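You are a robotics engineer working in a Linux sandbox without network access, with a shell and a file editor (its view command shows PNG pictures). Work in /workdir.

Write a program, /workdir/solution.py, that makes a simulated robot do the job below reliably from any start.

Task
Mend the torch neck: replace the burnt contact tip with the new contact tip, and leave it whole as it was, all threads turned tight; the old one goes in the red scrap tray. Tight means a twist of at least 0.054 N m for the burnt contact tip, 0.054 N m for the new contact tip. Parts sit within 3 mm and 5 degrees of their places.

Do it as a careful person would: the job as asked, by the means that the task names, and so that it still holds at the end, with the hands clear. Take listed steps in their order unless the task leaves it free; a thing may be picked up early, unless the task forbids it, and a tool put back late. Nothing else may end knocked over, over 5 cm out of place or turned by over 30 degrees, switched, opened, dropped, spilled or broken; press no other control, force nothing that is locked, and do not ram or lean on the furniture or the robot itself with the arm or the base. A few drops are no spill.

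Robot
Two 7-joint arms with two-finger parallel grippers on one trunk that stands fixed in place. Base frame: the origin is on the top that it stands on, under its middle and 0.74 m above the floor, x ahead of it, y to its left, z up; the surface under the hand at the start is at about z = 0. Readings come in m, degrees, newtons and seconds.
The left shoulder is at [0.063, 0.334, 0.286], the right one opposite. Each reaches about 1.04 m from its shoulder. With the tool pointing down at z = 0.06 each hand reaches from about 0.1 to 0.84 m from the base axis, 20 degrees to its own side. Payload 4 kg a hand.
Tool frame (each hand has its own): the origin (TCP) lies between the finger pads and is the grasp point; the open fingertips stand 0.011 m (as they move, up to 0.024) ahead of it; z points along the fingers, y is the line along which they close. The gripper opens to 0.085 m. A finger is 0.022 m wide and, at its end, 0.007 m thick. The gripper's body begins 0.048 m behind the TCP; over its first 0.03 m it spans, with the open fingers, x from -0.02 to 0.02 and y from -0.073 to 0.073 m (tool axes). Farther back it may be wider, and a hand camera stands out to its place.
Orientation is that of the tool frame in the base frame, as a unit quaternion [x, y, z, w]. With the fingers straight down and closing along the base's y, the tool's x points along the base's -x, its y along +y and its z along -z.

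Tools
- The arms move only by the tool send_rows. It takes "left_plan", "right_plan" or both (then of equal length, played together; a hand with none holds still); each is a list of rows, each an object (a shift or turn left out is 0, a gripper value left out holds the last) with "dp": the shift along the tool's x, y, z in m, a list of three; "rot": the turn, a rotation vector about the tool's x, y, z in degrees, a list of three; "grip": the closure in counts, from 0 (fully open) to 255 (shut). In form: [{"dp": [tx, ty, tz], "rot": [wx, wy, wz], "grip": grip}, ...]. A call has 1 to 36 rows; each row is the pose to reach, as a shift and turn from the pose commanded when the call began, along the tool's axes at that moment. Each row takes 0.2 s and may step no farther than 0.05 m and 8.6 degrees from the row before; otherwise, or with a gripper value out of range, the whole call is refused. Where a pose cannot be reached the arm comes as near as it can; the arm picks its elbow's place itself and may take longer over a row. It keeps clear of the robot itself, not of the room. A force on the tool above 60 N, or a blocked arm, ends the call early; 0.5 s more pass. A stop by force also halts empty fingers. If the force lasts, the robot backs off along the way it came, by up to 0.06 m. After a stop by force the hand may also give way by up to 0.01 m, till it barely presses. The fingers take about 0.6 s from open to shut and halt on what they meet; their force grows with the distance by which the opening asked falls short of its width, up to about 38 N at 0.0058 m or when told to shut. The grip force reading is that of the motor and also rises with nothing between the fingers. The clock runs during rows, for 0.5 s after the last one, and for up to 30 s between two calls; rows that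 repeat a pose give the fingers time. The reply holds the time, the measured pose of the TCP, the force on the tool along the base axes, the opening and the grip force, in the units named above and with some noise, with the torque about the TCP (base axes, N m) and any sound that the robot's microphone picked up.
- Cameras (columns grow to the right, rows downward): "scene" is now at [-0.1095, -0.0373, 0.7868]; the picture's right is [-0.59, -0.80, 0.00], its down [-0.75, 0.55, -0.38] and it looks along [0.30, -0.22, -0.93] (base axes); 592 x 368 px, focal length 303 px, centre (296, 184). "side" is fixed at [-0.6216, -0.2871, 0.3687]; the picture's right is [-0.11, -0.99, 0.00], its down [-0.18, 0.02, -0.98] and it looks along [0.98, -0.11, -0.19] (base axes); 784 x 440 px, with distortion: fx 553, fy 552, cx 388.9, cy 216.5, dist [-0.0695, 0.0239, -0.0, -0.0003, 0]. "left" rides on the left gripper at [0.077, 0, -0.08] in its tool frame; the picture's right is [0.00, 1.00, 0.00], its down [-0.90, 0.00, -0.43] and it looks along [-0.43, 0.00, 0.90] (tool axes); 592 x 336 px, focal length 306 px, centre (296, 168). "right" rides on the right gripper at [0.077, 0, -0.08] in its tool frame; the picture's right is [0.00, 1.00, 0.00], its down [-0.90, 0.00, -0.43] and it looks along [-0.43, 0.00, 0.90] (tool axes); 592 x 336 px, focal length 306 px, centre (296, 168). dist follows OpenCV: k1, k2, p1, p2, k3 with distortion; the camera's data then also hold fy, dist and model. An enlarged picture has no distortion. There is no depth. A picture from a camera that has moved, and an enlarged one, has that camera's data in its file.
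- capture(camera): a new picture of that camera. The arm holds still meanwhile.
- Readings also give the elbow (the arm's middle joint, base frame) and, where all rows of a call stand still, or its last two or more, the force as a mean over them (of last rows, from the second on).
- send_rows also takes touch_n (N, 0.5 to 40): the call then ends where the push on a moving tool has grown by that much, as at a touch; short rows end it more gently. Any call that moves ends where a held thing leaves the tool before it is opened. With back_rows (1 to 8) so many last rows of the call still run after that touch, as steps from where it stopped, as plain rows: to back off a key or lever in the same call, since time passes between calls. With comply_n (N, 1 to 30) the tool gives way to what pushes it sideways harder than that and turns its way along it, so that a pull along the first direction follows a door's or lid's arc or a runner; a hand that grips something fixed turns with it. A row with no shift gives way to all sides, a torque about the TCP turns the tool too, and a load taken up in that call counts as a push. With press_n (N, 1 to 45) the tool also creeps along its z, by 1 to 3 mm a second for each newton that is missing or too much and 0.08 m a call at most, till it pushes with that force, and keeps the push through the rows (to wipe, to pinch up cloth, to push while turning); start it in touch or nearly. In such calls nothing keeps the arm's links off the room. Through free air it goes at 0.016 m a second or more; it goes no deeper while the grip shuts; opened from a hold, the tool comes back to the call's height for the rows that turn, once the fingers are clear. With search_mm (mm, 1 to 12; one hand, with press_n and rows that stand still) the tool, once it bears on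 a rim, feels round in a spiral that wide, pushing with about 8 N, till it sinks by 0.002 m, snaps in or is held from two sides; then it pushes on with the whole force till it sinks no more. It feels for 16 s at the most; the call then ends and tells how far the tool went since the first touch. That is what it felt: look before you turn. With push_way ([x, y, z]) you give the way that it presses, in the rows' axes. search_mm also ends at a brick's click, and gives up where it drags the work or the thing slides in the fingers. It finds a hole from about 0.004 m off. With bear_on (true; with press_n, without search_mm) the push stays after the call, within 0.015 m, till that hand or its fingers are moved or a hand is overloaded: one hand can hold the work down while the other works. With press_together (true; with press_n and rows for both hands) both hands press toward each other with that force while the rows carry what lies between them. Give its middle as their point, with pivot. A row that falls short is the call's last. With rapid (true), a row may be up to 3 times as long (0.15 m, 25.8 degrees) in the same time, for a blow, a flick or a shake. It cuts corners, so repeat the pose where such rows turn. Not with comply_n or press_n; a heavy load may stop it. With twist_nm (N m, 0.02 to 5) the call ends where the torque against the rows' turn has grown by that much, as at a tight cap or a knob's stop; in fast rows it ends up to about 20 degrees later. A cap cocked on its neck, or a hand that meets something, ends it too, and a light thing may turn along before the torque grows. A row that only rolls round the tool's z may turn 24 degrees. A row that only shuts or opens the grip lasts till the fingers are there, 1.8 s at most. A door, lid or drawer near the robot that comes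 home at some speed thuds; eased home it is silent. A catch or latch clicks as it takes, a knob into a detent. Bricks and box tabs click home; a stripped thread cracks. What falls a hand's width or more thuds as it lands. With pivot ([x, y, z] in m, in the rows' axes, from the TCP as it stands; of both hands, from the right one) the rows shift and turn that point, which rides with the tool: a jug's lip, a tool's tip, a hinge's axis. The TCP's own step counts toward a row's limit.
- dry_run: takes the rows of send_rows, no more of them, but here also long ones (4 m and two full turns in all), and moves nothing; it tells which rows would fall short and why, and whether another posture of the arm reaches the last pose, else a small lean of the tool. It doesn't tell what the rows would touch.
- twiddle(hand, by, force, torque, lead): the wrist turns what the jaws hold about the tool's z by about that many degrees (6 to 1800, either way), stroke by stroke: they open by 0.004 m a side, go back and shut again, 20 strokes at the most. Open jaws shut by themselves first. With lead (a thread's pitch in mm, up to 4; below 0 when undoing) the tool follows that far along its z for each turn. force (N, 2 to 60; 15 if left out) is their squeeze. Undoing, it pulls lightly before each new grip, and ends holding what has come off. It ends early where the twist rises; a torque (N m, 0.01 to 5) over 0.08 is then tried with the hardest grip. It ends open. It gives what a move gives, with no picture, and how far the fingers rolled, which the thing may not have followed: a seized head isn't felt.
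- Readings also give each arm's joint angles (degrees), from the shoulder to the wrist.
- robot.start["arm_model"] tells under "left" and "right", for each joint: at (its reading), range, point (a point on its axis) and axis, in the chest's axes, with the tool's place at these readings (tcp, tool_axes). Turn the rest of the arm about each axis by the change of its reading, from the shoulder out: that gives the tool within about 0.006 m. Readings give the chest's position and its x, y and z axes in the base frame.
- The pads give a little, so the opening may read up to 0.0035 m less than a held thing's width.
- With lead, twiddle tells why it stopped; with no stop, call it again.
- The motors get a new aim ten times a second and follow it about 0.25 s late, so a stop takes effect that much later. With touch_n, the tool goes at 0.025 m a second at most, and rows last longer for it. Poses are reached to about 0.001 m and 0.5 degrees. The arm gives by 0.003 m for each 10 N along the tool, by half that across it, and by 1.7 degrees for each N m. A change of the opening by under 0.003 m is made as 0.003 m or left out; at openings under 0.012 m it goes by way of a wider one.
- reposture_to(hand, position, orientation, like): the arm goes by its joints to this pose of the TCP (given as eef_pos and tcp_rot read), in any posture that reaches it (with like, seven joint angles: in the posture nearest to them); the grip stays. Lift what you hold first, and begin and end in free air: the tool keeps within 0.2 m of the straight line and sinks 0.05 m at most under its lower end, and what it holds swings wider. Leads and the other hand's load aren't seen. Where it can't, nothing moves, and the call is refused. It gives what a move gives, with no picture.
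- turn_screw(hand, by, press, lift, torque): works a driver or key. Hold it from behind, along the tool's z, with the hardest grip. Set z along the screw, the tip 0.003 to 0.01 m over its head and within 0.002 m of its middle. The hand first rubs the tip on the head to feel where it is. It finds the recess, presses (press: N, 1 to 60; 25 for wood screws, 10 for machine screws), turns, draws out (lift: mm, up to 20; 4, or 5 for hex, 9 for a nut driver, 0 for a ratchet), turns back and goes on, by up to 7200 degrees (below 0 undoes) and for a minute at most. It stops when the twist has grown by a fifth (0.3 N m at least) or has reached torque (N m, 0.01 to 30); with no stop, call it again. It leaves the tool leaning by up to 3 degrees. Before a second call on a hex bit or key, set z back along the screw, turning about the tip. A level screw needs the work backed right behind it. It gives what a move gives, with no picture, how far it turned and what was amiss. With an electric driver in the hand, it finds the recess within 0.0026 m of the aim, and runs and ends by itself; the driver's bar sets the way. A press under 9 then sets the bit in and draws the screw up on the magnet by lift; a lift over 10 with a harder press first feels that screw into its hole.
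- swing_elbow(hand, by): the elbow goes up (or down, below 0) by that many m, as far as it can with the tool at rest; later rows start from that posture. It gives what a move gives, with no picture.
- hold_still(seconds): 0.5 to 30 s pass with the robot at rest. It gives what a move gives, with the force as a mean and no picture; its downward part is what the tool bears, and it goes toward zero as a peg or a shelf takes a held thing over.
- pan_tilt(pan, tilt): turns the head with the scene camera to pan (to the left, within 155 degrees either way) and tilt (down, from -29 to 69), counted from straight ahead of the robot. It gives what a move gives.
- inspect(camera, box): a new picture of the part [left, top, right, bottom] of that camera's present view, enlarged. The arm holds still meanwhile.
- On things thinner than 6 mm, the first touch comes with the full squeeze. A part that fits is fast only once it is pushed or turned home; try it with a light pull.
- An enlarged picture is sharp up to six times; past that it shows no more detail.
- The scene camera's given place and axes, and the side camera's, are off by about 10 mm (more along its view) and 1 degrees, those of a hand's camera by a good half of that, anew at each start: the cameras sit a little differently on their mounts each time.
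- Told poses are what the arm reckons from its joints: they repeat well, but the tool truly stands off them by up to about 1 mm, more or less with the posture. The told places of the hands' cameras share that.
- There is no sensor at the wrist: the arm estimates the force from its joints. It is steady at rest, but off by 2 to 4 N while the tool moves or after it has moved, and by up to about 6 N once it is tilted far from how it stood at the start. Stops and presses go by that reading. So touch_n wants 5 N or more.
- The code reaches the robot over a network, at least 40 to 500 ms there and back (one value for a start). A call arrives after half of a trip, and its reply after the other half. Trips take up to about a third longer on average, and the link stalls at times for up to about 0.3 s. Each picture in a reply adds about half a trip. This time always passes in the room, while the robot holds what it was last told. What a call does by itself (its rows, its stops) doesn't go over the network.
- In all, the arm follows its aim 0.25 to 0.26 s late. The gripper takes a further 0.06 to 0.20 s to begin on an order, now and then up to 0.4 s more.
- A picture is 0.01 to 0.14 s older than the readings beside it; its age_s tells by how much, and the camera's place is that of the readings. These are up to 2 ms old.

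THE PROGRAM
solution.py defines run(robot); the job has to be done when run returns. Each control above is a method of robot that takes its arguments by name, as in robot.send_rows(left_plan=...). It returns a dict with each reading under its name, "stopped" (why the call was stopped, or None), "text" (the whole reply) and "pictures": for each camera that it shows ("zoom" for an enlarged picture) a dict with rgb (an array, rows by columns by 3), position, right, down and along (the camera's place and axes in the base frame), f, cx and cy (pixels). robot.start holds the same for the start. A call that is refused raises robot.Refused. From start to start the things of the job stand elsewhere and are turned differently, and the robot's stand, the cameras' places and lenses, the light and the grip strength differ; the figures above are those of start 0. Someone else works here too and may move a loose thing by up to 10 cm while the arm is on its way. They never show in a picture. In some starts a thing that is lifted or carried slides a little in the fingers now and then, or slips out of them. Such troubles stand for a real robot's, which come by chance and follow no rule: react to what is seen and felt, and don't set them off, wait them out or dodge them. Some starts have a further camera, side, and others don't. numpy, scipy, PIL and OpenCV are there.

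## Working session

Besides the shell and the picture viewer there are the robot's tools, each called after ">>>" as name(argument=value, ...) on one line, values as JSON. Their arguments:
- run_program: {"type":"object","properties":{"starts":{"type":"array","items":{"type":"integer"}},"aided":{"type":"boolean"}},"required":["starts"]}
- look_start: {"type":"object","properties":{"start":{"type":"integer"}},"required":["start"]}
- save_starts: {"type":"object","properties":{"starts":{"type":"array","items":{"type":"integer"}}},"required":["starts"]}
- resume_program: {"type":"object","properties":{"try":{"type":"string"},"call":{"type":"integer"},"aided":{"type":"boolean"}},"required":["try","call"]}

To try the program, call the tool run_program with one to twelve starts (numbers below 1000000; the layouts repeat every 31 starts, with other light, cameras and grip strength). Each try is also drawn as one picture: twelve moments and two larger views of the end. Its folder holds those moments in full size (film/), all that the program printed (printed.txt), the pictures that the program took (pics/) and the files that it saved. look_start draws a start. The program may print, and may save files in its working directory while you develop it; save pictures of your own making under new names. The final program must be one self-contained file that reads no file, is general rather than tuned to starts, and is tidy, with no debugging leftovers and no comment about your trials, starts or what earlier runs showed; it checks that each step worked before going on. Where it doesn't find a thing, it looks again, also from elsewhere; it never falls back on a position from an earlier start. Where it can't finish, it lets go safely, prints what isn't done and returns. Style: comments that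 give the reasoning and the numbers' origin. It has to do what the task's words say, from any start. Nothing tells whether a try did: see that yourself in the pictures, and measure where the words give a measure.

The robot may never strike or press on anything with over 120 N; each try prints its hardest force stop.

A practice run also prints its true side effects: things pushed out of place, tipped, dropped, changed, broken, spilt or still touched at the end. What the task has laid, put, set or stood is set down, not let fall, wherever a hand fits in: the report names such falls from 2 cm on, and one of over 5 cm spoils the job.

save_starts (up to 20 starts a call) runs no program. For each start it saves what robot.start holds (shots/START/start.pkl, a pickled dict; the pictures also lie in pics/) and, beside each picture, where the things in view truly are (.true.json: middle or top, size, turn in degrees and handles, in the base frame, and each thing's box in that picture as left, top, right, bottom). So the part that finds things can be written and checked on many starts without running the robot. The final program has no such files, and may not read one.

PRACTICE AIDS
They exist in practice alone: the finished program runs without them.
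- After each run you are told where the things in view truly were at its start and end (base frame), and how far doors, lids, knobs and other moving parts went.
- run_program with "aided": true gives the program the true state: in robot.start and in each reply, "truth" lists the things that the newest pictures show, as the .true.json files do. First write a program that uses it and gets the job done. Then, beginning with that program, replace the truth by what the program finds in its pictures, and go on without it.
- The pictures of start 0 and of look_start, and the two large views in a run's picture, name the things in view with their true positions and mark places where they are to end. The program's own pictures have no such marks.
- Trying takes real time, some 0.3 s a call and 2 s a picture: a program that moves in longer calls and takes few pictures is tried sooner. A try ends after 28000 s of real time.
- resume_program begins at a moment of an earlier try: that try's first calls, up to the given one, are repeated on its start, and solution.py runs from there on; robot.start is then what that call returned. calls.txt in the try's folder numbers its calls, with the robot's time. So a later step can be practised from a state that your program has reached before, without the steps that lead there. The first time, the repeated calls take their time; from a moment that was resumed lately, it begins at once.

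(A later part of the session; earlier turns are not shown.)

```bash
cd /workdir; cat src/d_find.py src/e_arm.py
```

```text
# ---------------------------------------------------------------- finding things

def rectangle(half_x, half_y, height, step):
    """Points round a level rectangle."""
    points = Solid([0, 0, height], [half_x, half_y, 0]).skin(step)
    return points[(np.abs(points[:, :2]) > np.array([half_x, half_y]) - 1e-9).any(1)]


# Each template takes the margin by which its points keep off the thing's edges.

def clamp_template(margin):
    """The leaflet's drawings of the clamp fail on the wood round it."""
    return [(rectangle(PLATE[0] - margin - 0.002, PLATE[1] - margin - 0.002, PLATE[2], 0.012), 'black'),
            (rectangle(0.026 - margin, 0.02 - margin, 0.04, 0.012), 'teal'),
            (rectangle(PLATE[0] + 2 * margin, PLATE[1] + 2 * margin, 0.005, 0.012), 'wood')]


def tray_template(margin):
    return [(rectangle(TRAY_HALF[0] - margin, TRAY_HALF[1] - margin, TRAY_HEIGHT, 0.01), 'red'),
            (rectangle(TRAY_HALF[0] - margin, TRAY_HALF[1] - margin, 0.002, 0.01), 'red'),
            (rectangle(TRAY_HALF[0] + margin, TRAY_HALF[1] + margin, TRAY_HEIGHT, 0.01), 'not red')]


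def holder_template(margin):
    """The block is as tan as the bench; its hole and its two steel tabs give it away."""
    ends = np.array([[x, y, 1] for x in (1, -1) for y in (1, -1)])
    inset = min(margin, 0.005)
    return [(ring(0.005 - min(margin, 0.004), 0.016, n=6), 'black'),
            (np.vstack([ends * [x, 0.0115 - inset, 0.004] for x in (0.034, 0.047 - inset)]), 'not wood'),
            (np.vstack([ring(r, 0.016, n=8) for r in (0.006 + margin, 0.018)]), 'wood'),
            (np.vstack([ends * [0.04, 0.0115 + margin, 0.002], ends * [0.047 + margin, 0.005, 0.002]]), 'wood')]


def leaflet_template(margin):
    """Paper along the rim, wood outside the low edges, and teal drawings, which the floor hasn't."""
    def on_board(xs, ups):
        return np.array([[x, up, 0] for x in xs for up in ups]) @ BOARD_AXES.T
    across, sides = np.linspace(-0.19, 0.19, 12), np.array([1, -1])
    return [(np.vstack([on_board(across, [margin]), on_board(across[::2], [0.1, 0.2, BOARD_LENGTH - 0.02])]), 'not wood'),
            (on_board(sides * (BOARD_HALF - margin), np.linspace(0.02, 0.28, 8)), 'not wood'),
            (on_board(across, [-1.5 * margin]), 'wood'),
            (on_board(sides * (BOARD_HALF + margin), np.linspace(0.0, 0.1, 6)), 'wood'),
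            (on_board([-0.14, 0, 0.14], [0.06, 0.18]), 'near teal')]


def part_template(part, height, margin):
    """A lying part has its colour along its axis, and not beside it or past its ends."""
    along, radii = part.profile[:, ::3]
    outline = [(along, side * (radii + margin)) for side in (1, -1)] + [(along[[0, -1]] * (1 + 3 * margin / part.length), [0, 0])]
    inside, outside = (np.column_stack([x, y, np.full(len(x), height)]) for x, y in ((0.9 * along, 0 * along), np.hstack(outline)))
    return [(inside, part.marks[0]), (outside, 'not ' + part.marks[0])]


def distinct(points, apart):
    """The points in their order, but for those near an earlier one."""
    points, kept = np.reshape(points, (-1, 3)), []
    while len(points):
        kept.append(points[0])
        points = points[np.linalg.norm(points[:, :2] - points[0, :2], axis=1) > apart]
    return kept


def by_distance(points, middle):
    return sorted(points, key=lambda point: np.linalg.norm(point - middle))


def best_match(views, template, seeds, reach, step, yaws, least):
    """The best pose near any of the seeds, or None if nothing there scores enough."""
    found = [search(views, template, pose_grid(seed, reach, step, yaws), step, yaws[1] - yaws[0])
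             for seed in distinct(seeds, reach) if np.hypot(seed[0], seed[1]) < WORKING_RANGE]
    pose, score = best_fit(found + [(None, -1)])
    return pose if score > least else None


def find_clamp(views):
    seeds = [seed for view in views for seed in view.blobs('teal', 0.04, 3e-4, 8e-3)]
    return best_match(views, clamp_template, seeds, 0.024, 0.008, np.arange(0, 180, 15), 0.25)


def find_tray(views):
    seeds = [seed for view in views for seed in view.blobs('red', 0.015, 1.5e-3, 2.5e-2)]
    return best_match(views, tray_template, seeds, 0.05, 0.01, np.arange(0, 180, 15), 0.3)


def find_holder(views):
    seeds = [seed for view in views for seed in view.blobs('black', 0.016, 2e-5, 1.3e-4)]
    seeds = np.array(distinct(seeds, 0.004)).reshape(-1, 3)
    seeds = seeds[match(views, holder_template(0.004)[::2], seeds * [1, 1, 0], 0.001) > 0.2] if len(seeds) else []
    return best_match(views, holder_template, seeds, 0.004, 0.004, np.arange(0, 180, 10), 0.45)


def find_leaflet(views, clamp):
    """It stands within reading range of the work, and faces it."""
    poses = pose_grid(clamp, 0.5, 0.025, np.arange(0, 360, 10))
    to_work = clamp[:2] - poses[:, :2]
    ahead = to_work[:, 0] * np.sin(np.radians(poses[:, 2])) - to_work[:, 1] * np.cos(np.radians(poses[:, 2]))
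    pose, score = search(views, leaflet_template, poses[ahead > 0.04], 0.025, 10, rounds=4)
    return pose if score > 0.25 else None


def clamp_outlines(pose, look, nozzle_on):
    """The plate, its screw heads and the nozzle's dark mouth. The first, wide pass uses the black plate alone."""
    fine = look == 'dim'
    groups = [(look, [box(-PLATE[0], PLATE[0], -PLATE[1], PLATE[1], 0, PLATE[2])]),
              ('bright' if fine else None, [ring(0.0052, 0.0127, x, y, 16) for x, y in SCREWS]),
              (None, [box(-0.029, 0.029, -0.023, 0.023, 0.01, 0.05),
                      np.vstack([ring(0.016, 0.05), ring(0.016, 0.12), ring(0.011, 0.136)])])]
    if fine and nozzle_on:
        groups.append((look, [NOZZLE_MOUTH + (NOZZLE_SEAT + NOZZLE.length / 2) * UP]))
    return [(look, [place(piece, pose) for piece in pieces]) for look, pieces in groups]


def fit_camera_and_clamp(views, clamp):
    """The hand camera's mounting error and the clamp's pose, from views with the hand turned different ways.

    The error turns with the hand and the clamp doesn't, which tells them apart."""
    numbers = np.append(np.zeros(6), clamp)
    spread = [0.004, 0.004, 0.008, 0.007, 0.007, 0.007, 0.01, 0.01, 3]
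    for look, reaches in (('black', (0.02, 0.016, 0.012, 0.008, 0.004)), ('dim', (0.006, 0.004, 0.002, 0.001, 0.001))):
        numbers, support = fit_outlines(
            lambda x: ([view.remounted(x[:6]) for view in views], clamp_outlines(x[6:], look, True)),
            numbers, spread, reaches)
    return numbers[:6], numbers[6:], support


def fit_part(views, part, pose, shift, lean, reaches=(0.004, 0.002, 0.001, 0.0006)):
    """A part's pose near the given one, and its support. `shift` (m) and `lean` (degrees) are how far off it may be."""
    axes, (look, pieces, haze) = any_frame(pose[1]), part.silhouette(pose)
    spread = np.array([*(np.ones(3) * shift), np.radians(lean), np.radians(lean)])
    if haze:
        # A hazy edge tells neither height nor slope. It is also easily matched, so its support counts cubed.
        views, axes, spread[2:4] = [view.over_bench() for view in views], frame(pose[1], UP), 1e-5

    def posed(numbers):
        return numbers[:3], unit(axes @ [numbers[3], numbers[4], 1])

    def scene(numbers):
        middle, axis = posed(numbers)
        return views, [(look, [middle + piece @ frame(axis, axes[:, 0]).T for piece in pieces])]
    numbers, support = fit_outlines(scene, [*pose[0], 0, 0], spread, np.maximum(reaches, haze))
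    return posed(numbers), support ** (3 if haze else 1)


def best_fit(fits):
    return max(fits, key=lambda fit: fit[1])


def colour_share(view, part, pose):
    """How much of a part in this pose is in sight, and has the part's colour there."""
    inset = 0.15 if upright(pose) else 0.5      # a standing nozzle has its colour on the rim alone
    _, pieces, haze = part.silhouette(pose)
    inner = np.vstack([piece[::4] + inset * (piece.mean(0) - piece[::4]) for piece in pieces])
    points = pose[0] + inner @ any_frame(pose[1]).T
    colours = view.sample(part.marks[-1 if upright(pose) else 0], view.project(points))
    return np.mean(np.nan_to_num(colours) * (view.over_bench() if haze else view).shows(points))


def merit(view, part, pose, support):
    """How well a fitted pose explains the picture."""
    if colour_share(view, part, pose) < 0.4:
        return 0.0
    if upright(pose):
        return support - 0.15   # on its end a part has a short outline, which is more easily matched
    if part is NOZZLE:
        # The soot on its mouth tells its ends apart.
        band = pose[0] + np.outer(np.linspace(0.034, 0.038, 4), pose[1]) + 0.01 * UP
        return support + 0.25 * np.nan_to_num(view.sample('sooty', view.project(band))).mean()
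    return support


def recognise(view, part, point, bench):
    """The pose of the part that shows round this point, on its side or on its end; None if it isn't there."""
    low = bench.landing(view, point, 0.6 * part.width)
    poses = pose_grid(low, 0.5 * part.length, 0.1 * part.length, np.arange(0, 360, 15))
    (x, y, heading), _ = search([view], functools.partial(part_template, part, low[2]), poses, 0.1 * part.length, 15, 2)
    middle = bench.landing(view, np.array([x, y, low[2]]), 0.6 * part.width)

    def either_way(middle, heading):
        return [part.lying(middle + shift * level(heading), heading + flip, bench.floor_at)
                for flip in (0, 180) for shift in (-0.004, 0, 0.004)]
    guesses = either_way(middle, heading) + [part.lying(low, heading, bench.floor_at) for heading in range(0, 360, 30)]
    for height in np.array([0.5, 0.95]) * part.length:
        high = bench.landing(view, point, height)
        guesses.append(part.standing(high, bench.floor_at(high[None])[0]))

    def best(poses, *how):
        fits = [fit_part([view], part, pose, *how) for pose in poses]
        return best_fit((pose, merit(view, part, pose, support)) for pose, support in fits)
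    pose, _ = best(guesses, (0.006, 0.006, 0.002), 10, (0.006, 0.004, 0.002))
    settled = [] if upright(pose) else either_way(pose[0], bearing(pose[1]))
    pose, support = best([pose] + settled, (0.003, 0.003, 0.002), 5)
    return pose if support > 0.42 else None


# ---------------------------------------------------------------- reach, clearance and routes

class Chain:
    """One arm's joints. All methods work on many postures at once; angles are in radians."""

    def __init__(self, start, side):
        model = start['arm_model'][side]
        origin, axes = np.array(start['chest position']), np.array(start['chest axes']).T
        self.zero, self.limits = np.radians(model['at']), np.radians(model['range'])
        self.ways = np.array([unit(axes @ way) for way in model['axis']])
        self.points = origin + np.array(model['point']) @ axes.T
        self.tcp = origin + axes @ model['tcp']
        self.tool = Rotation.from_matrix(axes @ np.array(model['tool_axes']).T).as_matrix()
        self.shoulder = np.append(self.points[0, :2], self.points[1, 2])
        self.upper_arm, self.forearm = np.linalg.norm(np.diff(self.points[1::2], axis=0), axis=1)
        foot = self.shoulder * [1, 1, 0]
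        self.column = [Solid.rod(foot, self.shoulder, 0.048),
                       Solid.rod(self.shoulder - 0.08 * UP, self.shoulder + 0.06 * UP, 0.066)]

    def forward(self, joints):
        """TCP, tool axes, and a point and the direction of each joint's axis."""
        angles = np.atleast_2d(joints) - self.zero
        axes, shift = np.broadcast_to(np.eye(3), (len(angles), 3, 3)), 0
        points, ways = np.empty((2, len(angles), 7, 3))
        for i in range(7):
            points[:, i], ways[:, i] = axes @ self.points[i] + shift, axes @ self.ways[i]
            axes = axes @ Rotation.from_rotvec(angles[:, i, None] * self.ways[i]).as_matrix()
            shift = points[:, i] - axes @ self.points[i]
        return axes @ self.tcp + shift, axes @ self.tool, points, ways

    def posture(self, tcp, tool, swivel=0.0):
        """Joint angles for these tool poses, and how far (rad) they keep from their stops; below 0 if out of reach.

        The third joint swivels the elbow out of the upright plane and is given. Newton's method aims
        the tool with five others, and the last one then rolls it."""
        out, free = tcp - WRIST_SETBACK * tool[..., 2] - self.shoulder, [0, 1, 3, 4, 5]
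        joints = np.tile(np.radians([0, 35, 0, 90, 0, 55, 0]), (len(tcp), 1))
        joints[:, 0], joints[:, 2] = self.ways[0, 2] * np.arctan2(out[:, 1], out[:, 0]), swivel
        for _ in range(14):
            now_tcp, now_tool, points, ways = self.forward(joints)
            aim = now_tool[..., 2]
            miss = np.hstack([tcp - now_tcp, WRIST_SETBACK * (tool[..., 2] - aim)])
            rates = np.concatenate([np.cross(ways, now_tcp[:, None] - points),
                                    np.cross(ways, WRIST_SETBACK * aim[:, None])], axis=2)[:, free]
            change = np.linalg.solve(rates @ rates.transpose(0, 2, 1) + 1e-5 * np.eye(5), rates @ miss[..., None])[..., 0]
            joints[:, free] += change * np.minimum(1, 0.4 / (np.abs(change).max(1, keepdims=True) + 1e-9))
        joints[:, 6] = np.arctan2((np.cross(now_tool[..., 0], tool[..., 0]) * ways[:, 6]).sum(1),
                                  (now_tool[..., 0] * tool[..., 0]).sum(1))
        joints = wrapped(joints)
        slack = np.minimum(joints - self.limits[:, 0], self.limits[:, 1] - joints).min(1)
        return joints, np.where(np.linalg.norm(miss, axis=1) < 0.001, slack, -1.0)

    def easy_posture(self, solids, tcp, tool):
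        """A posture for a few poses close together, clear of stops and solids and with the elbow as high as that
        allows. It is given for the first of them; None if there is none."""
        for swivel in np.radians([0, -15, 15, -30, 30, -45, 45]):
            joints, slack = self.posture(tcp, tool, swivel)
            points = self.forward(joints)[2]
            if slack.min() > JOINT_MARGIN and self.links_clearance(solids, points[:, 3], points[:, 5]).min() > 0.005:
                return joints[0]
        return None

    def raised_elbow(self, tcp, tool):
        """Elbow and wrist with the elbow at its highest, and the slack (m) that the arm then has.

        The elbow's limit keeps the wrist 0.243 m from the shoulder, the wrist bends 117 degrees, and the
        arm can't get round the pole, which it meets 115 degrees from straight ahead."""
        wrist = tcp - WRIST_SETBACK * tool[..., 2]
        span = np.linalg.norm(wrist - self.shoulder, axis=-1, keepdims=True)
        out = (wrist - self.shoulder) / span
        rise = UP - out[..., 2:] * out
        along = (span ** 2 + self.upper_arm ** 2 - self.forearm ** 2) / (2 * span)
        aside = np.sqrt(np.maximum(self.upper_arm ** 2 - along ** 2, 0))
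        elbow = self.shoulder + along * out + aside * rise / (np.linalg.norm(rise, axis=-1, keepdims=True) + 1e-9)
        bend = np.arccos(np.clip(((wrist - elbow) * tool[..., 2]).sum(-1) / self.forearm, -1, 1))
        swing = np.abs(np.arctan2(out[..., 1], out[..., 0]))
        slack = np.min([span[..., 0] - 0.265, self.upper_arm + self.forearm - 0.02 - span[..., 0],
                        0.2 * (np.radians(110) - bend), 0.4 * (np.radians(115) - swing)], axis=0)
        return elbow, wrist, slack

    def links_clearance(self, solids, elbow, wrist):
        """Upper arm and forearm are taken as rows of balls of 60 mm radius."""
        shares = np.linspace(0, 1, 6)[:, None, None]
        balls = np.concatenate([elbow + 0.5 * shares * (self.shoulder - elbow), elbow + shares * (wrist - elbow)])
        return np.min([solid.distance(balls).min(0) for solid in solids], axis=0) - 0.06

    def solids(self, joints, opening):
        tcp, tool, points, _ = self.forward(joints)
        return [*self.column, Solid.rod(self.shoulder, points[0, 3], 0.056),
                Solid(points[0, 3], [0.062] * 3, rounding=0.062), Solid.rod(points[0, 3], points[0, 5], 0.054),
                *[solid.moved(tcp[0], tool[0]) for solid in HAND_BODY + finger_solids(opening)]]


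@functools.cache
def hand_skins(opening):
    """Points on the hand's surface, piece by piece: dense on the fingers, which go into the tight places."""
    return ([solid.skin(0.004 if i % 5 < 2 else 0.01) for i, solid in enumerate(finger_solids(opening))]
            + [solid.grown(0.002).skin(0.016) for solid in HAND_BODY])


def clearance(solids, skins, tcp, tool, enough, overhead=1.0):
    """The least distance from the skins to the solids at each tool pose, counted up to `enough`."""
    middles = np.array([skin.mean(0) for skin in skins])
    radii = np.array([np.linalg.norm(skin - middle, axis=1).max() for skin, middle in zip(skins, middles)])
    turned = tool.transpose(0, 2, 1)
    middles = tcp[:, None] + middles @ turned
    least = np.full(len(tcp), enough)
    for solid in solids:
        rough = solid.distance(middles)
        least = np.minimum(least, np.where(rough.min(1) < 0, rough.min(1) - 0.005, enough))
        for k in np.flatnonzero((rough - radii < least[:, None]).any(0)):
            near = np.flatnonzero((rough[:, k] - radii[k] < least) & (least > -0.005))
            if len(near):
                gaps = solid.distance(tcp[near, None] + skins[k] @ turned[near], overhead)
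                least[near] = np.minimum(least[near], gaps.min(1))
    return least


def travel(start, goal):
    """Roughly how far the hand's outermost parts go between two postures."""
    return np.linalg.norm((goal - start) * JOINT_LEVERS, axis=-1)


def trace(corners, step):
    """Postures along straight legs between the corners, about a step (m) apart. The corners are among them."""
    return np.vstack([corners[:1]] + [np.linspace(a, b, int(travel(a, b) / step) + 2)[1:]
                                      for a, b in zip(corners, corners[1:])])


def detours(chain, start, goal, count, spread, rng):
    """Courses from one posture to another over two random corners, one near each end and mostly above it."""
    ends = np.array([start, goal])
    shares = rng.uniform(0, 0.5, (count, 2, 3)) * (rng.random((count, 2, 3)) < 0.6)
    blends = (ends + (ends[::-1] - ends) * shares[..., [0, 0, 0, 0, 1, 1, 2]]).reshape(-1, 7)
    tcp, tool, _, _ = chain.forward(blends)
    size, lift = (np.repeat(rng.random((count, 1)), 2, 0) * most for most in (spread, 0.25))
    top = chain.forward(ends)[0][:, 2:].max() + size * lift
    tcp[:, :2] += size * rng.normal(0, 0.08, (len(tcp), 2))
    tcp[:, 2:] += (top - tcp[:, 2:]) * np.minimum(1, 2.5 * rng.random(size.shape))
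    leans = np.cross(tool[..., 2], -UP) * np.minimum(size, 1) * rng.random(size.shape) + size * rng.normal(0, 0.15, tcp.shape)
    corners, slack = chain.posture(tcp, Rotation.from_rotvec(leans).as_matrix() @ tool, blends[:, 2])
    corners[:, 6] = blends[:, 6]
    return [np.array([start, *pair, goal]) for pair, least in zip(corners.reshape(-1, 2, 7), slack.reshape(-1, 2).min(1))
            if least > JOINT_MARGIN]


def batches_of_courses(chain, trail, goal, rng):
    """Ever bolder courses from the trail's first posture. The last go back along it, to get out of a tight place."""
    yield [np.array([trail[0], goal])]
    for count, spread in ((50, 0.5), (120, 1.0), (250, 1.5)):
        yield detours(chain, trail[0], goal, count, spread, rng)
    yield [np.vstack([trail[:back], course]) for back in range(2, len(trail), 3)
           for course in detours(chain, trail[back], goal, 15, 1.0, rng)]


def plan_route(chain, solids, skins, trail, goal, keep_low, rng):
    """The corners of a short way to the goal that touches nothing, or None. The trail has the latest postures."""
    for courses in batches_of_courses(chain, trail, goal, rng):
        found = []
        for course in courses:
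            tcp, tool, points, _ = chain.forward(trace(course, 0.014))
            cost = travel(course[:-1], course[1:]).sum() + 2 * keep_low * tcp[:, 2].max()
            if any(cost > best for best, _ in found):
                continue
            gaps = np.minimum(clearance(solids + chain.column, skins, tcp, tool, 0.025),
                              chain.links_clearance(solids, points[:, 3], points[:, 5]) + 0.005)
            # The wanted gap grows from what the two ends have to 25 mm.
            steps = np.arange(len(gaps))
            wanted = np.minimum(0.025, np.minimum(gaps[0] + 0.002 * steps, gaps[-1] + 0.002 * steps[::-1]))
            lack = (wanted - gaps).max()
            if np.all(gaps > np.minimum(wanted - 0.001, 0.5 * wanted)) and (len(course) > 2 or lack < 0.003):
                found.append((cost + 25 * lack, course))
        if found:
            return min(found, key=lambda entry: entry[0])[1][1:]
    return None
```

```bash
cd /workdir; cat src/f_hold.py src/g_bench.py src/h_hand.py
```

```text
# ---------------------------------------------------------------- ways to hold a part

@dataclasses.dataclass(eq=False)
class Hold:
    """The tool's pose in a part's frame, with the opening before and after the jaws shut."""
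    tcp: np.ndarray
    tool: np.ndarray
    opening: float
    width: float

    @property
    def slant(self):
        """Degrees between the fingers and the part's axis; 0 is straight from its upper end."""
        return angle_between(-self.tool[:, 2], UP)

    def at(self, middles, frames):
        """The tool's poses for a part at these places and with these axes."""
        return middles + frames @ self.tcp, frames @ self.tool


def shank_hold(part, slant, dip):
    """Pads on the shank, as low as the collar allows. Their lowest corner reaches `dip` past the axis."""
    cos, sin = np.cos(np.radians(slant)), np.sin(np.radians(slant))
    tool = frame([-sin, 0, -cos], np.array([cos, 0, -sin]))
    pad = Solid.spanning(-PAD_HALF_WIDTH, PAD_HALF_WIDTH, 0, 0, -PAD_LENGTH, 0).skin(0.0005) @ tool.T
    fingertip = np.array([-dip - pad[:, 0].min(), 0, 0])
    # In the plane of the pads a collar is 7.5 mm wide to each side; they keep 2.5 mm above it.
    fingertip[2] = part.shank[0] + 0.0025 - pad[np.abs(pad[:, 0] + fingertip[0]) < 0.0075, 2].min()
    return Hold(fingertip - fingertip_lead(part.width) * tool[:, 2], tool, round(part.width + 0.014, 3), part.width)


def top_hold(part):
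    return shank_hold(part, 0, PAD_HALF_WIDTH)


def slanted_holds(part, slants=(50, 54, 46, 58, 42, 62)):
    """Holds that take a lying part off the bench. These slants stand it upright with about half the turn at each end."""
    return [shank_hold(part, slant, part.width / 2 - 0.0011) for slant in slants]


def spun_frames(pose, step=15):
    """A turned part may be held from any side: all round if it is upright, else from near above."""
    if upright(pose):
        return np.array([frame(pose[1], level(spin)) for spin in range(0, 360, step)])
    return np.array([turn(pose[1], spin) @ frame(pose[1], UP) for spin in (0, 5, -5, 10, -10)])


def room(chain, solids, tcp, tool, openings, enough=0.012):
    """The least gap that hand and arm keep at each pose. Heights are known well and the hand comes down
    by feel, so a gap over something's top counts sixfold."""
    elbow, wrist, slack = chain.raised_elbow(tcp, tool)
    least = np.minimum(np.minimum(0.5 * slack, chain.links_clearance(solids, elbow, wrist) - 0.005), enough)
    for opening in openings:
        alive = np.flatnonzero(least > -0.005)
        gaps = clearance(solids + chain.column, hand_skins(opening), tcp[alive], tool[alive], enough, 6.0)
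        least[alive] = np.minimum(least[alive], gaps)
    return least


def free_grips(chain, solids, part, pose):
    """Grips that lift a lying part out of a tight place, best first, as (worth, tcp, tool, hold).

    Random grips are bred toward the most room. The pads may take any cylindrical stretch or the two
    end faces, a little off centre or askew, since shutting jaws draw the part into line."""
    rng, axes, found = np.random.default_rng(0), frame(pose[1], UP), []
    skin = np.vstack([solid.skin(0.003) for solid in part.solids])
    kinds = [(2 * radius, (low, high), 0) for low, high, radius in part.cylinders if 2 * radius > 0.009]
    kinds.append((part.length, (0, 0), 90))
    for (width, (low, high), across), flip, spare in itertools.product(kinds, (0, 180), (0.004, 0.007)):
        opening = min(round(width + 2 * spare, 3), FULL_OPENING)
        square = frame([-1, 0, 0], -UP) @ turn(UP, across + flip)
        bearing_line = np.outer(np.linspace(low, high, 12) if not across else [-width / 2, width / 2], UP)
        # Genes: slant, lean and skew (degrees), and the fingertips' place in the part's frame.
        middle = [(angle_between(pose[1], UP) - 90) * (not across), 0, 0, -0.003, 0, (low + high) / 2]
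        spread = np.array([8 if across else 22, 16, 8, 0.002, 0.004 if across else 0.001, 0.002 if across else 0.008])
        genes = middle + spread * rng.normal(size=(600, 6))
        for generation in range(5):
            tool = Rotation.from_euler('ZXY', genes[:, [1, 2, 0]], degrees=True).as_matrix() @ square

            def from_fingertips(points):
                return np.moveaxis((points - genes[:, None, 3:]) @ tool, -1, 0)
            x, y, z = from_fingertips(bearing_line)
            borne = ((np.abs(x) < PAD_HALF_WIDTH - 0.0015) & (z < -0.0015)).mean(1)
            x, y, z = from_fingertips(skin)
            swept = (np.abs(x) < PAD_HALF_WIDTH + 0.0015) & (z < 0.0015)
            valid = borne > 0.9 if across else borne * (high - low) >= min(0.005, 0.9 * (high - low))
            if not across:
                valid &= ~(swept & (np.hypot(skin[:, 0], skin[:, 1]) > width / 2 + 0.001)).any(1)
            keep = np.flatnonzero(valid & (np.abs(genes[:, 2]) < 22))
            if not len(keep):
                break
            tcp = pose[0] + (genes[keep, 3:] - fingertip_lead(width) * tool[keep, :, 2]) @ axes.T
            gaps = np.minimum(room(chain, solids, tcp, axes @ tool[keep], (opening, width), 0.007),
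                              opening / 2 - (np.abs(y) * swept).max(1)[keep])
            firmness = np.minimum(borne[keep] * (high - low), 0.012) if not across else 0.006
            worth = gaps + 0.15 * firmness - 3e-5 * np.abs(genes[keep, :3]) @ [0.3, 0.5, 1]
            order = np.argsort(-worth)[:10]
            best, best_tool = genes[keep[order[0]]], tool[keep[order[0]]]
            offspring = np.repeat(genes[keep[order]], 15, 0)
            genes = np.vstack([genes[keep[order]], offspring + 0.4 * 0.75 ** generation * spread * rng.normal(size=offspring.shape)])
        else:
            if gaps[order[0]] > 0.0005:
                held_tool = Rotation.from_euler('ZY', [best[1], best[0] * (not across)], degrees=True).as_matrix() @ square
                fingertips = best[3:] - held_tool[:, 1] * (best[3:] @ held_tool[:, 1])
                hold = Hold(fingertips - fingertip_lead(width) * held_tool[:, 2], held_tool, opening, width)
                found.append((worth[order[0]], tcp[order[0]], axes @ best_tool, hold))
    return sorted(found, key=lambda grip: -grip[0])


# ---------------------------------------------------------------- what is known of the workplace

class Bench:
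    def __init__(self):
        self.clamp = self.leaflet = self.holder = self.tray = None    # each (x, y, yaw)
        self.robot = POLE + HEAD
        self.wall = []
        self.parts = {}             # the pose of each part whose place is known
        self.last_seen = {}         # and where the others last were
        self.overviews = []
        self.surface = self.spots = np.zeros((0, 3))

    def forget(self, part):
        """Takes a part's place as no longer known, and returns where it last was."""
        if part in self.parts:
            self.last_seen[part] = self.parts.pop(part)
        return self.last_seen.get(part)

    def solids(self, *without):
        solids = self.robot + self.wall
        for shape, pose in ((CLAMP, self.clamp), (NECK, self.clamp), (LEAFLET, self.leaflet),
                            (HOLDER, self.holder), (TRAY, self.tray)):
            if pose is not None and shape not in without:
                solids = solids + [solid.placed(pose) for solid in shape]
        for part, pose in self.parts.items():
            if part not in without:
                solids = solids + part.solids_at(pose)
        return solids

    def gap_at(self, points, *without):
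        return np.min([solid.distance(points) for solid in self.solids(*without)], axis=0)

    def standing_screens(self):
        """The tall things, behind which a part may be hidden."""
        return [solid.placed(self.clamp) for solid in CLAMP[1:4] + NECK] + self.board()

    def board(self, margin=0.0):
        return [] if self.leaflet is None else [LEAFLET[0].grown(margin).placed(self.leaflet)]

    def floor_at(self, points):
        """The height of what a part would rest on at these points. Nothing 2 cm above them counts."""
        floors = np.zeros(len(points))
        if self.leaflet is not None:
            # A part may lean on the lowest 5 cm of the board.
            across, back, _ = ((points - self.leaflet * [1, 1, 0]) @ turn(UP, self.leaflet[2])).T
            floors = np.clip(back * np.tan(np.radians(BOARD_SLOPE)), 0, 0.05) * (np.abs(across) < BOARD_HALF) * (back < 0.1)
        for shape, pose in ((CLAMP, self.clamp), (HOLDER, self.holder), (TRAY, self.tray)):
            for solid in shape if pose is not None else ():
                top = solid.centre[2] + solid.half[2]
                over = solid.placed(pose).distance(points * [1, 1, 0] + solid.centre[2] * UP) < 0
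                floors = np.maximum(floors, top * (over & (points[:, 2] > top - 0.02)))
        return floors

    def landing(self, view, point, height):
        """Where the line of sight to a point first comes within this height of what lies under it."""
        sight = view.on_level(view.project(point), np.arange(0.13, 0, -0.001)[:, None])
        return sight[np.argmax(sight[:, 2] <= self.floor_at(sight) + height)]

    def over_neck(self, pose):
        return np.linalg.norm(pose[0][:2] - self.clamp[:2]) < 0.02

    def in_tray(self, point):
        return TRAY[0].placed(self.tray).distance(point * [1, 1, 0]) < -0.002

    def map_spots(self, columns):
        """Places on the bench where something may be set down: seen to be wood, and 6 cm from the bench's
        edge, from other people's things and from whatever no picture shows."""
        grid = pose_grid(self.clamp, 0.5, 0.01, [0.0])
        known = np.min([self.gap_at(grid)] + [solid.distance(grid) for solid in columns], axis=0) < 0.02
        wood = np.max([view.votes('wood', grid, 1)[0] for view in self.overviews], axis=0) > 0.3
        side = int(np.sqrt(len(grid)))
        inland = distance_transform_edt(np.pad((known | wood).reshape(side, side), 1))[1:-1, 1:-1] * 0.01
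        self.surface, self.spots = grid[inland.ravel() > 0.02], grid[wood & (inland.ravel() > 0.06)]

    def bears(self, point):
        return np.linalg.norm(self.surface[:, :2] - point[:2], axis=1).min() < 0.035

    def open_spots(self, gap, *without):
        return self.spots[self.gap_at(self.spots + 0.003 * UP, *without) > gap]

    def wall_off(self, arm_solids):
        """Behind the leaflet there may be a wall. Stay short of the leaflet's back, or of where the robot
        already was."""
        if self.leaflet is None:
            return
        back = level(self.clamp[2] + 90)
        back *= np.sign(back[:2] @ (self.leaflet[:2] - self.clamp[:2]))
        things = arm_solids + [solid.placed(self.leaflet) for solid in LEAFLET]
        farthest = max((solid.skin(0.05) @ back).max() for solid in things)
        self.wall = [Solid(back * (farthest + 0.5), [0.5, 2, 2], turn(UP, bearing(back)))]


def best_turns(chain, solids, hold, pose, enough=0.02):
    """The tool's poses for a hold on a part at this pose, with the room that each has; roomiest first."""
    tcp, tool = hold.at(pose[0], spun_frames(pose, 10))
    gaps = room(chain, solids, tcp, tool, (hold.opening, hold.width), enough)
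    if upright(pose):
        gaps = 0.7 * gaps + 0.3 * np.minimum(gaps, np.minimum(np.roll(gaps, 1), np.roll(gaps, -1)))
    return [(gaps[i], tcp[i], tool[i]) for i in np.argsort(-gaps.round(4), kind='stable')]


def staging_poses(chain, bench, part, holds, near, shunned=()):
    """Poses on the open bench from which one of these holds can take the part, best first and unlike each other.

    The part may roll a little when it is let go, so the neighbouring headings must do as well."""
    spots, headings, solids = bench.open_spots(0.025, part), np.arange(0, 360, 15), bench.solids(part)
    lying = [part.lying(np.zeros(3), heading) for heading in headings]
    middles = (spots[:, None] + lying[0][0] + np.zeros((len(headings), 1))).reshape(-1, 3)
    frames = np.tile([frame(axis, UP) for _, axis in lying], (len(spots), 1, 1))
    holds = [min(holds, key=lambda hold: hold.slant), max(holds, key=lambda hold: hold.slant)]
    each = [room(chain, solids, *hold.at(middles, frames), [hold.opening], 0.03) for hold in holds]
    gaps = np.max(each, axis=0).reshape(len(spots), len(headings))
    gaps = 0.5 * gaps + 0.5 * np.minimum(gaps, np.minimum(np.roll(gaps, 1, 1), np.roll(gaps, -1, 1)))
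    way = np.linalg.norm(spots - near * [1, 1, 0], axis=1) + np.linalg.norm(spots[:, :2] - bench.clamp[:2], axis=1)
    worth = np.where(gaps > 0.006, gaps - 0.02 * way[:, None], -np.inf).ravel()

    def strike(pose):
        worth[(np.linalg.norm(middles - pose[0], axis=1) < 0.035) & (frames[..., 2] @ pose[1] > 0.9)] = -np.inf
    for pose in shunned:
        strike(pose)
    while np.isfinite(worth.max(initial=-np.inf)):
        i = np.argmax(worth)
        pose, hold = (middles[i], frames[i, :, 2]), holds[int(each[1][i] > each[0][i])]
        strike(pose)
        rolled = np.array([turn(UP, by) @ frames[i] for by in (0, -10, 10)])
        if chain.easy_posture(solids, *hold.at(pose[0], rolled)) is not None:
            yield pose


# ---------------------------------------------------------------- the working hand

class Setback(Exception):
    """Something went otherwise than planned; the step can be tried again."""


class NoWay(Setback):
    """The arm found no clear way to where it was to go."""


class Hand:
    def __init__(self, robot, side, bench):
        self.robot, self.side, self.bench = robot, side, bench
        self.chain = Chain(robot.start, side)
        self.rng = np.random.default_rng(0)
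        self.part = self.hold = None    # what it holds, and how
        self.trail = []                 # the postures that it came by, latest first
        self.camera_error, self.tint = np.zeros(6), None
        self.lens = View(robot.start['pictures'][side], None)
        self.note(robot.start)

    def note(self, reply):
        self.told, self.stopped = reply['text'], reply['stopped']
        self.read(reply)

    def read(self, reply):
        self.tcp = np.array(reply[self.side + '_eef_pos'])
        self.tool = Rotation.from_quat(reply[self.side + '_tcp_rot']).as_matrix()
        self.joints = np.radians(reply[self.side + '_joint angles'])
        self.width = reply[self.side + '_gripper_width']

    # ---- jaws

    def rest(self):
        """Lets the arm come to rest. The jaws shut further if their load has slipped out."""
        self.read(self.robot.hold_still(seconds=0.5))
        if self.part and self.width < self.part.width / 2:
            part, self.part = self.part, None
            self.bench.last_seen[part] = self.part_pose()
            raise Setback(f'the {part.name} slipped out of the fingers')

    def moved(self, reply):
        self.note(reply)
        if self.part and (self.stopped or self.width < self.part.width / 2):
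            self.rest()

    def send(self, rows, **options):
        self.moved(self.robot.send_rows(**{self.side + '_plan': rows}, **options))

    def part_pose(self):
        axes = self.tool @ self.hold.tool.T
        return self.tcp - axes @ self.hold.tcp, axes[:, 2]

    def set_opening(self, opening):
        if abs(opening - self.width) > 0.001:
            self.send([{'grip': int(np.clip(round(255 * (1 - opening / FULL_OPENING)), 0, 255))}])

    def grasp(self, part, hold):
        self.send([{'grip': 255}])
        if self.width < part.width - 0.0055:    # the pads give by up to 3.5 mm
            self.set_opening(hold.opening)
            return False
        self.part, self.hold = part, hold
        self.bench.forget(part)
        return True

    def release(self):
        self.bench.parts[self.part], self.part = self.part_pose(), None
        self.set_opening(max(self.hold.opening, self.width + 0.01))

    def skins(self):
        skins = hand_skins(round(self.width, 3))
        if self.part:
            skins = skins + [(solid.skin(0.005) - self.hold.tcp) @ self.hold.tool for solid in self.part.solids]
        return skins

    # ---- short moves

    def rows(self, tcps, tools):
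        """Rows count from the pose last commanded. Reckoning them from the measured one makes up for the sag."""
        turns = Rotation.from_matrix(self.tool.T @ tools).as_rotvec(degrees=True)
        return [{'dp': list(shift), 'rot': list(rot)} for shift, rot in zip((tcps - self.tcp) @ self.tool, turns)]

    def straight_rows(self, tcp, tool, step):
        """Rows of this length to a pose, turning at most 8 degrees each."""
        whole = Rotation.from_matrix(self.tool.T @ tool).as_rotvec()
        count = max(min(np.linalg.norm(tcp - self.tcp) / step, 36), np.degrees(np.linalg.norm(whole)) / 8, 1)
        shares = np.linspace(0, 1, int(np.ceil(count)) + 1)[1:, None]
        return self.rows(self.tcp + shares * (tcp - self.tcp), self.tool @ Rotation.from_rotvec(shares * whole).as_matrix())

    def allows(self, rows):
        """Whether the robot, which keeps its own distance from its body, would follow these rows."""
        return 'every row is in reach' in self.robot.dry_run(**{self.side + '_plan': rows})['text']

    def slide(self, tcp, tool=None, step=0.02, **options):
        """A short straight move. The joints stick within a millimetre, so fine aiming is done on the way."""
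        self.send(self.straight_rows(tcp, self.tool if tool is None else tool, step), **options)

    def feel(self, tcp, force=6.0):
        """Goes straight there unless it touches something first, and returns how far short it stopped.

        The force reading drifts by some newtons in motion, so an early touch is tried again, harder."""
        way = unit(tcp - self.tcp)
        self.slide(tcp, step=0.002, touch_n=force)
        if self.stopped and (tcp - self.tcp) @ way > 0.007:
            self.slide(tcp, step=0.002, touch_n=force + 3)
        return (tcp - self.tcp) @ way

    def feel_in(self):
        """Feels round in a spiral till the held part sinks into its place. It finds that from 5 mm off."""
        self.send([{}] * 2, press_n=6, search_mm=5, push_way=list(-UP @ self.tool))

    def way_out(self, tcp, tool, opening, length, *without):
        """The roomier way to or from a grip: along the fingers, or upward within the plane of the pads."""
        ways = [-length * tool[:, 2], length * unit(UP - tool[:, 1] * tool[2, 1])]
        gaps = [clearance(self.bench.solids(*without), hand_skins(opening), np.linspace(tcp, tcp + way, 8)[1:],
                          np.tile(tool, (7, 1, 1)), 0.008).min() for way in ways]
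        return ways[int(gaps[1] > gaps[0] + 0.001)]

    def withdraw(self, length, *without):
        self.slide(self.tcp + self.way_out(self.tcp, self.tool, round(self.width, 3), length, *without))

    # ---- long moves

    def efforts(self, tcps, tools):
        """How far the arm has to go to each of these poses."""
        return travel(self.joints, self.chain.posture(np.array(tcps), np.array(tools))[0])

    def ranked(self, turns, least=0.003, plenty=0.012, like=None):
        """Of these (gap, tcp, tool), the poses with enough room: any with the axes `like` first, then the handiest."""
        turns = [option for option in turns if option[0] > least]
        if not turns:
            return []
        gaps, tcps, tools = zip(*turns)
        costs = self.efforts(tcps, tools) - 80 * np.minimum(gaps, plenty)
        if like is not None:
            costs -= 100 * (np.abs(np.array(tools) - like).max((1, 2)) < 0.08)
        return [turns[i][1:] for i in np.argsort(costs)]

    def swing(self, joints, tcp, tool):
        """One leg of a route. Close to its own body the robot refuses to go by its joints, but follows rows."""
        self.trail = [self.joints] + self.trail[:15]
        try:
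            self.moved(self.robot.reposture_to(hand=self.side, position=list(tcp), like=list(np.degrees(joints)),
                                               orientation=list(Rotation.from_matrix(tool).as_quat())))
        except self.robot.Refused:
            tcps, tools, _, _ = self.chain.forward(trace(np.array([self.joints, joints]), 0.013))
            shares = np.linspace(0, 1, len(tcps))[:, None]
            rows = self.rows(tcps + (1 - shares) * (self.tcp - tcps[0]) + shares * (tcp - tcps[-1]), tools)[1:]
            if len(rows) > 36 or not self.allows(rows):
                return False
            self.send(rows)
        if self.stopped:
            raise Setback(f'the arm was stopped on its way ({self.stopped})')
        return True

    def go(self, tcp, tool, then=None):
        """Goes there by a clear route. True if it got there, and can slide on to the point `then`."""
        solids, then = [BENCH] + self.bench.solids(), tcp if then is None else then
        goal = self.chain.easy_posture(solids, np.array([tcp, then]), np.array([tool, tool]))
        for wider in (0, 0.015, 0.03) if goal is not None else ():
            body = [solid.grown(wider) for solid in self.bench.robot + self.chain.column] if wider else []
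            corners = plan_route(self.chain, solids + body, self.skins(), [self.joints] + self.trail, goal,
                                 self.part is not None, self.rng)
            if corners is None:
                break
            if all(self.swing(*corner) for corner in zip(corners[:-1], *self.chain.forward(corners)[:2])):
                if self.swing(goal, tcp, tool):
                    return then is tcp or self.allows(self.straight_rows(then, tool, 0.02))
        return False

    def go_to_one(self, options, purpose):
        """Tries the options (hover point, tool axes, final point, anything) in turn, and returns the one taken."""
        for option in itertools.islice(options, 12):
            if self.go(*option[:3]):
                return option
        raise NoWay(f'found no way to {purpose}')

    def begin_turn(self, hover, point, opening, spans, *without):
        """Hovers upright where the hand has room, at the point, to turn by one of these spans (degrees, to the
        left above 0). Returns its axes and that span."""
        tools = np.array([pointing_down(yaw) for yaw in range(0, 360, 10)])
        points = np.tile(point, (len(tools), 1))
        gaps = room(self.chain, self.bench.solids(*without), points, tools, [opening], 0.03)
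        gaps[self.chain.posture(points, tools)[1] < JOINT_MARGIN] = -1
        for span in spans:
            least = np.min([np.roll(gaps, -np.sign(span) * k) for k in range(abs(span) // 10 + 1)], axis=0)
            for _, tool in self.ranked(zip(least, points, tools), 0.002, 0.015)[:6:2]:
                stroke = np.array([turn(UP, share * span) @ tool for share in np.linspace(0, 1, 9)])
                if self.go(hover, tool) and self.allows(self.rows(points[:9], stroke)):
                    return tool, span
        raise NoWay('found no room to turn the hand over the neck')

    # ---- its camera

    def view(self, picture, calibrated):
        """The told TCP and the nominal mount place the camera more steadily than the picture's own data."""
        if self.tint is None:
            self.tint = bench_tint(picture)
        view = View(picture, self.tint)
        tool = view.axes @ CAMERA_AXES.T
        view.position = self.tcp + tool @ CAMERA_PLACE
        view.screens = [solid.moved(self.tcp, tool).grown(0.0005 if calibrated else 0.006)
                        for solid in finger_solids(self.width)]
        view.screens += [solid.grown(0.002) for solid in self.bench.robot + self.chain.column]
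        return view.remounted(self.camera_error) if calibrated else view

    def overview(self, calibrated=True):
        self.rest()
        view = self.view(self.robot.capture(camera=self.side)['pictures'][self.side], calibrated)
        if self.part:
            view.screens += [solid.grown(0.004) for solid in self.part.solids_at(self.part_pose())]
        return view

    def close_up(self, point, radius, calibrated=True):
        """An enlarged picture of what lies within the radius of a point."""
        self.rest()
        self.lens.position, self.lens.axes = self.tcp + self.tool @ CAMERA_PLACE, self.tool @ CAMERA_AXES
        window = self.lens.remounted(self.camera_error).window(point, radius)
        return self.view(self.robot.inspect(camera=self.side, box=window)['pictures']['zoom'], calibrated)

    def look_at(self, point, reach, avoiding=()):
        """Brings the camera to where it sees all round the point, steeply, and not as the given views did."""
        leans = [np.eye(3)] + [turn(level(way), lean) for lean in (18, 36) for way in range(0, 360, 45)]
        tools = np.array([lean @ pointing_down(yaw) for lean in leans for yaw in range(0, 360, 30)] * 2)
        distances = np.repeat([reach, reach + 0.08], len(tools) // 2)
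        sights = tools @ turn([0, 1, 0], -18)[:, 2]     # a little above the picture's middle, clear of the fingers
        eyes = point - distances[:, None] * sights
        tcps = eyes - tools @ CAMERA_PLACE
        solids = self.bench.solids()
        gaps = room(self.chain, solids, tcps, tools, [round(self.width, 3)], 0.02)
        around, efforts = point + ring(0.018, 0.004, n=8), self.efforts(tcps, tools)
        screens = [solid for solid in solids + self.chain.column if solid.distance(point) > 0.002]

        def cost(i):
            return (efforts[i] + 2 * distances[i] + 1.5 * sights[i, 2] - 10 * gaps[i]
                    + 1.5 * hidden(around, eyes[i], screens).mean()
                    + sum(angle_between(sights[i], point - view.position) < 22 for view in avoiding))
        order = sorted(np.flatnonzero((gaps > 0.008) & (sights[:, 2] < -0.7)), key=cost)
        self.go_to_one(((tcps[i], tools[i], None) for i in order), 'look there')
```

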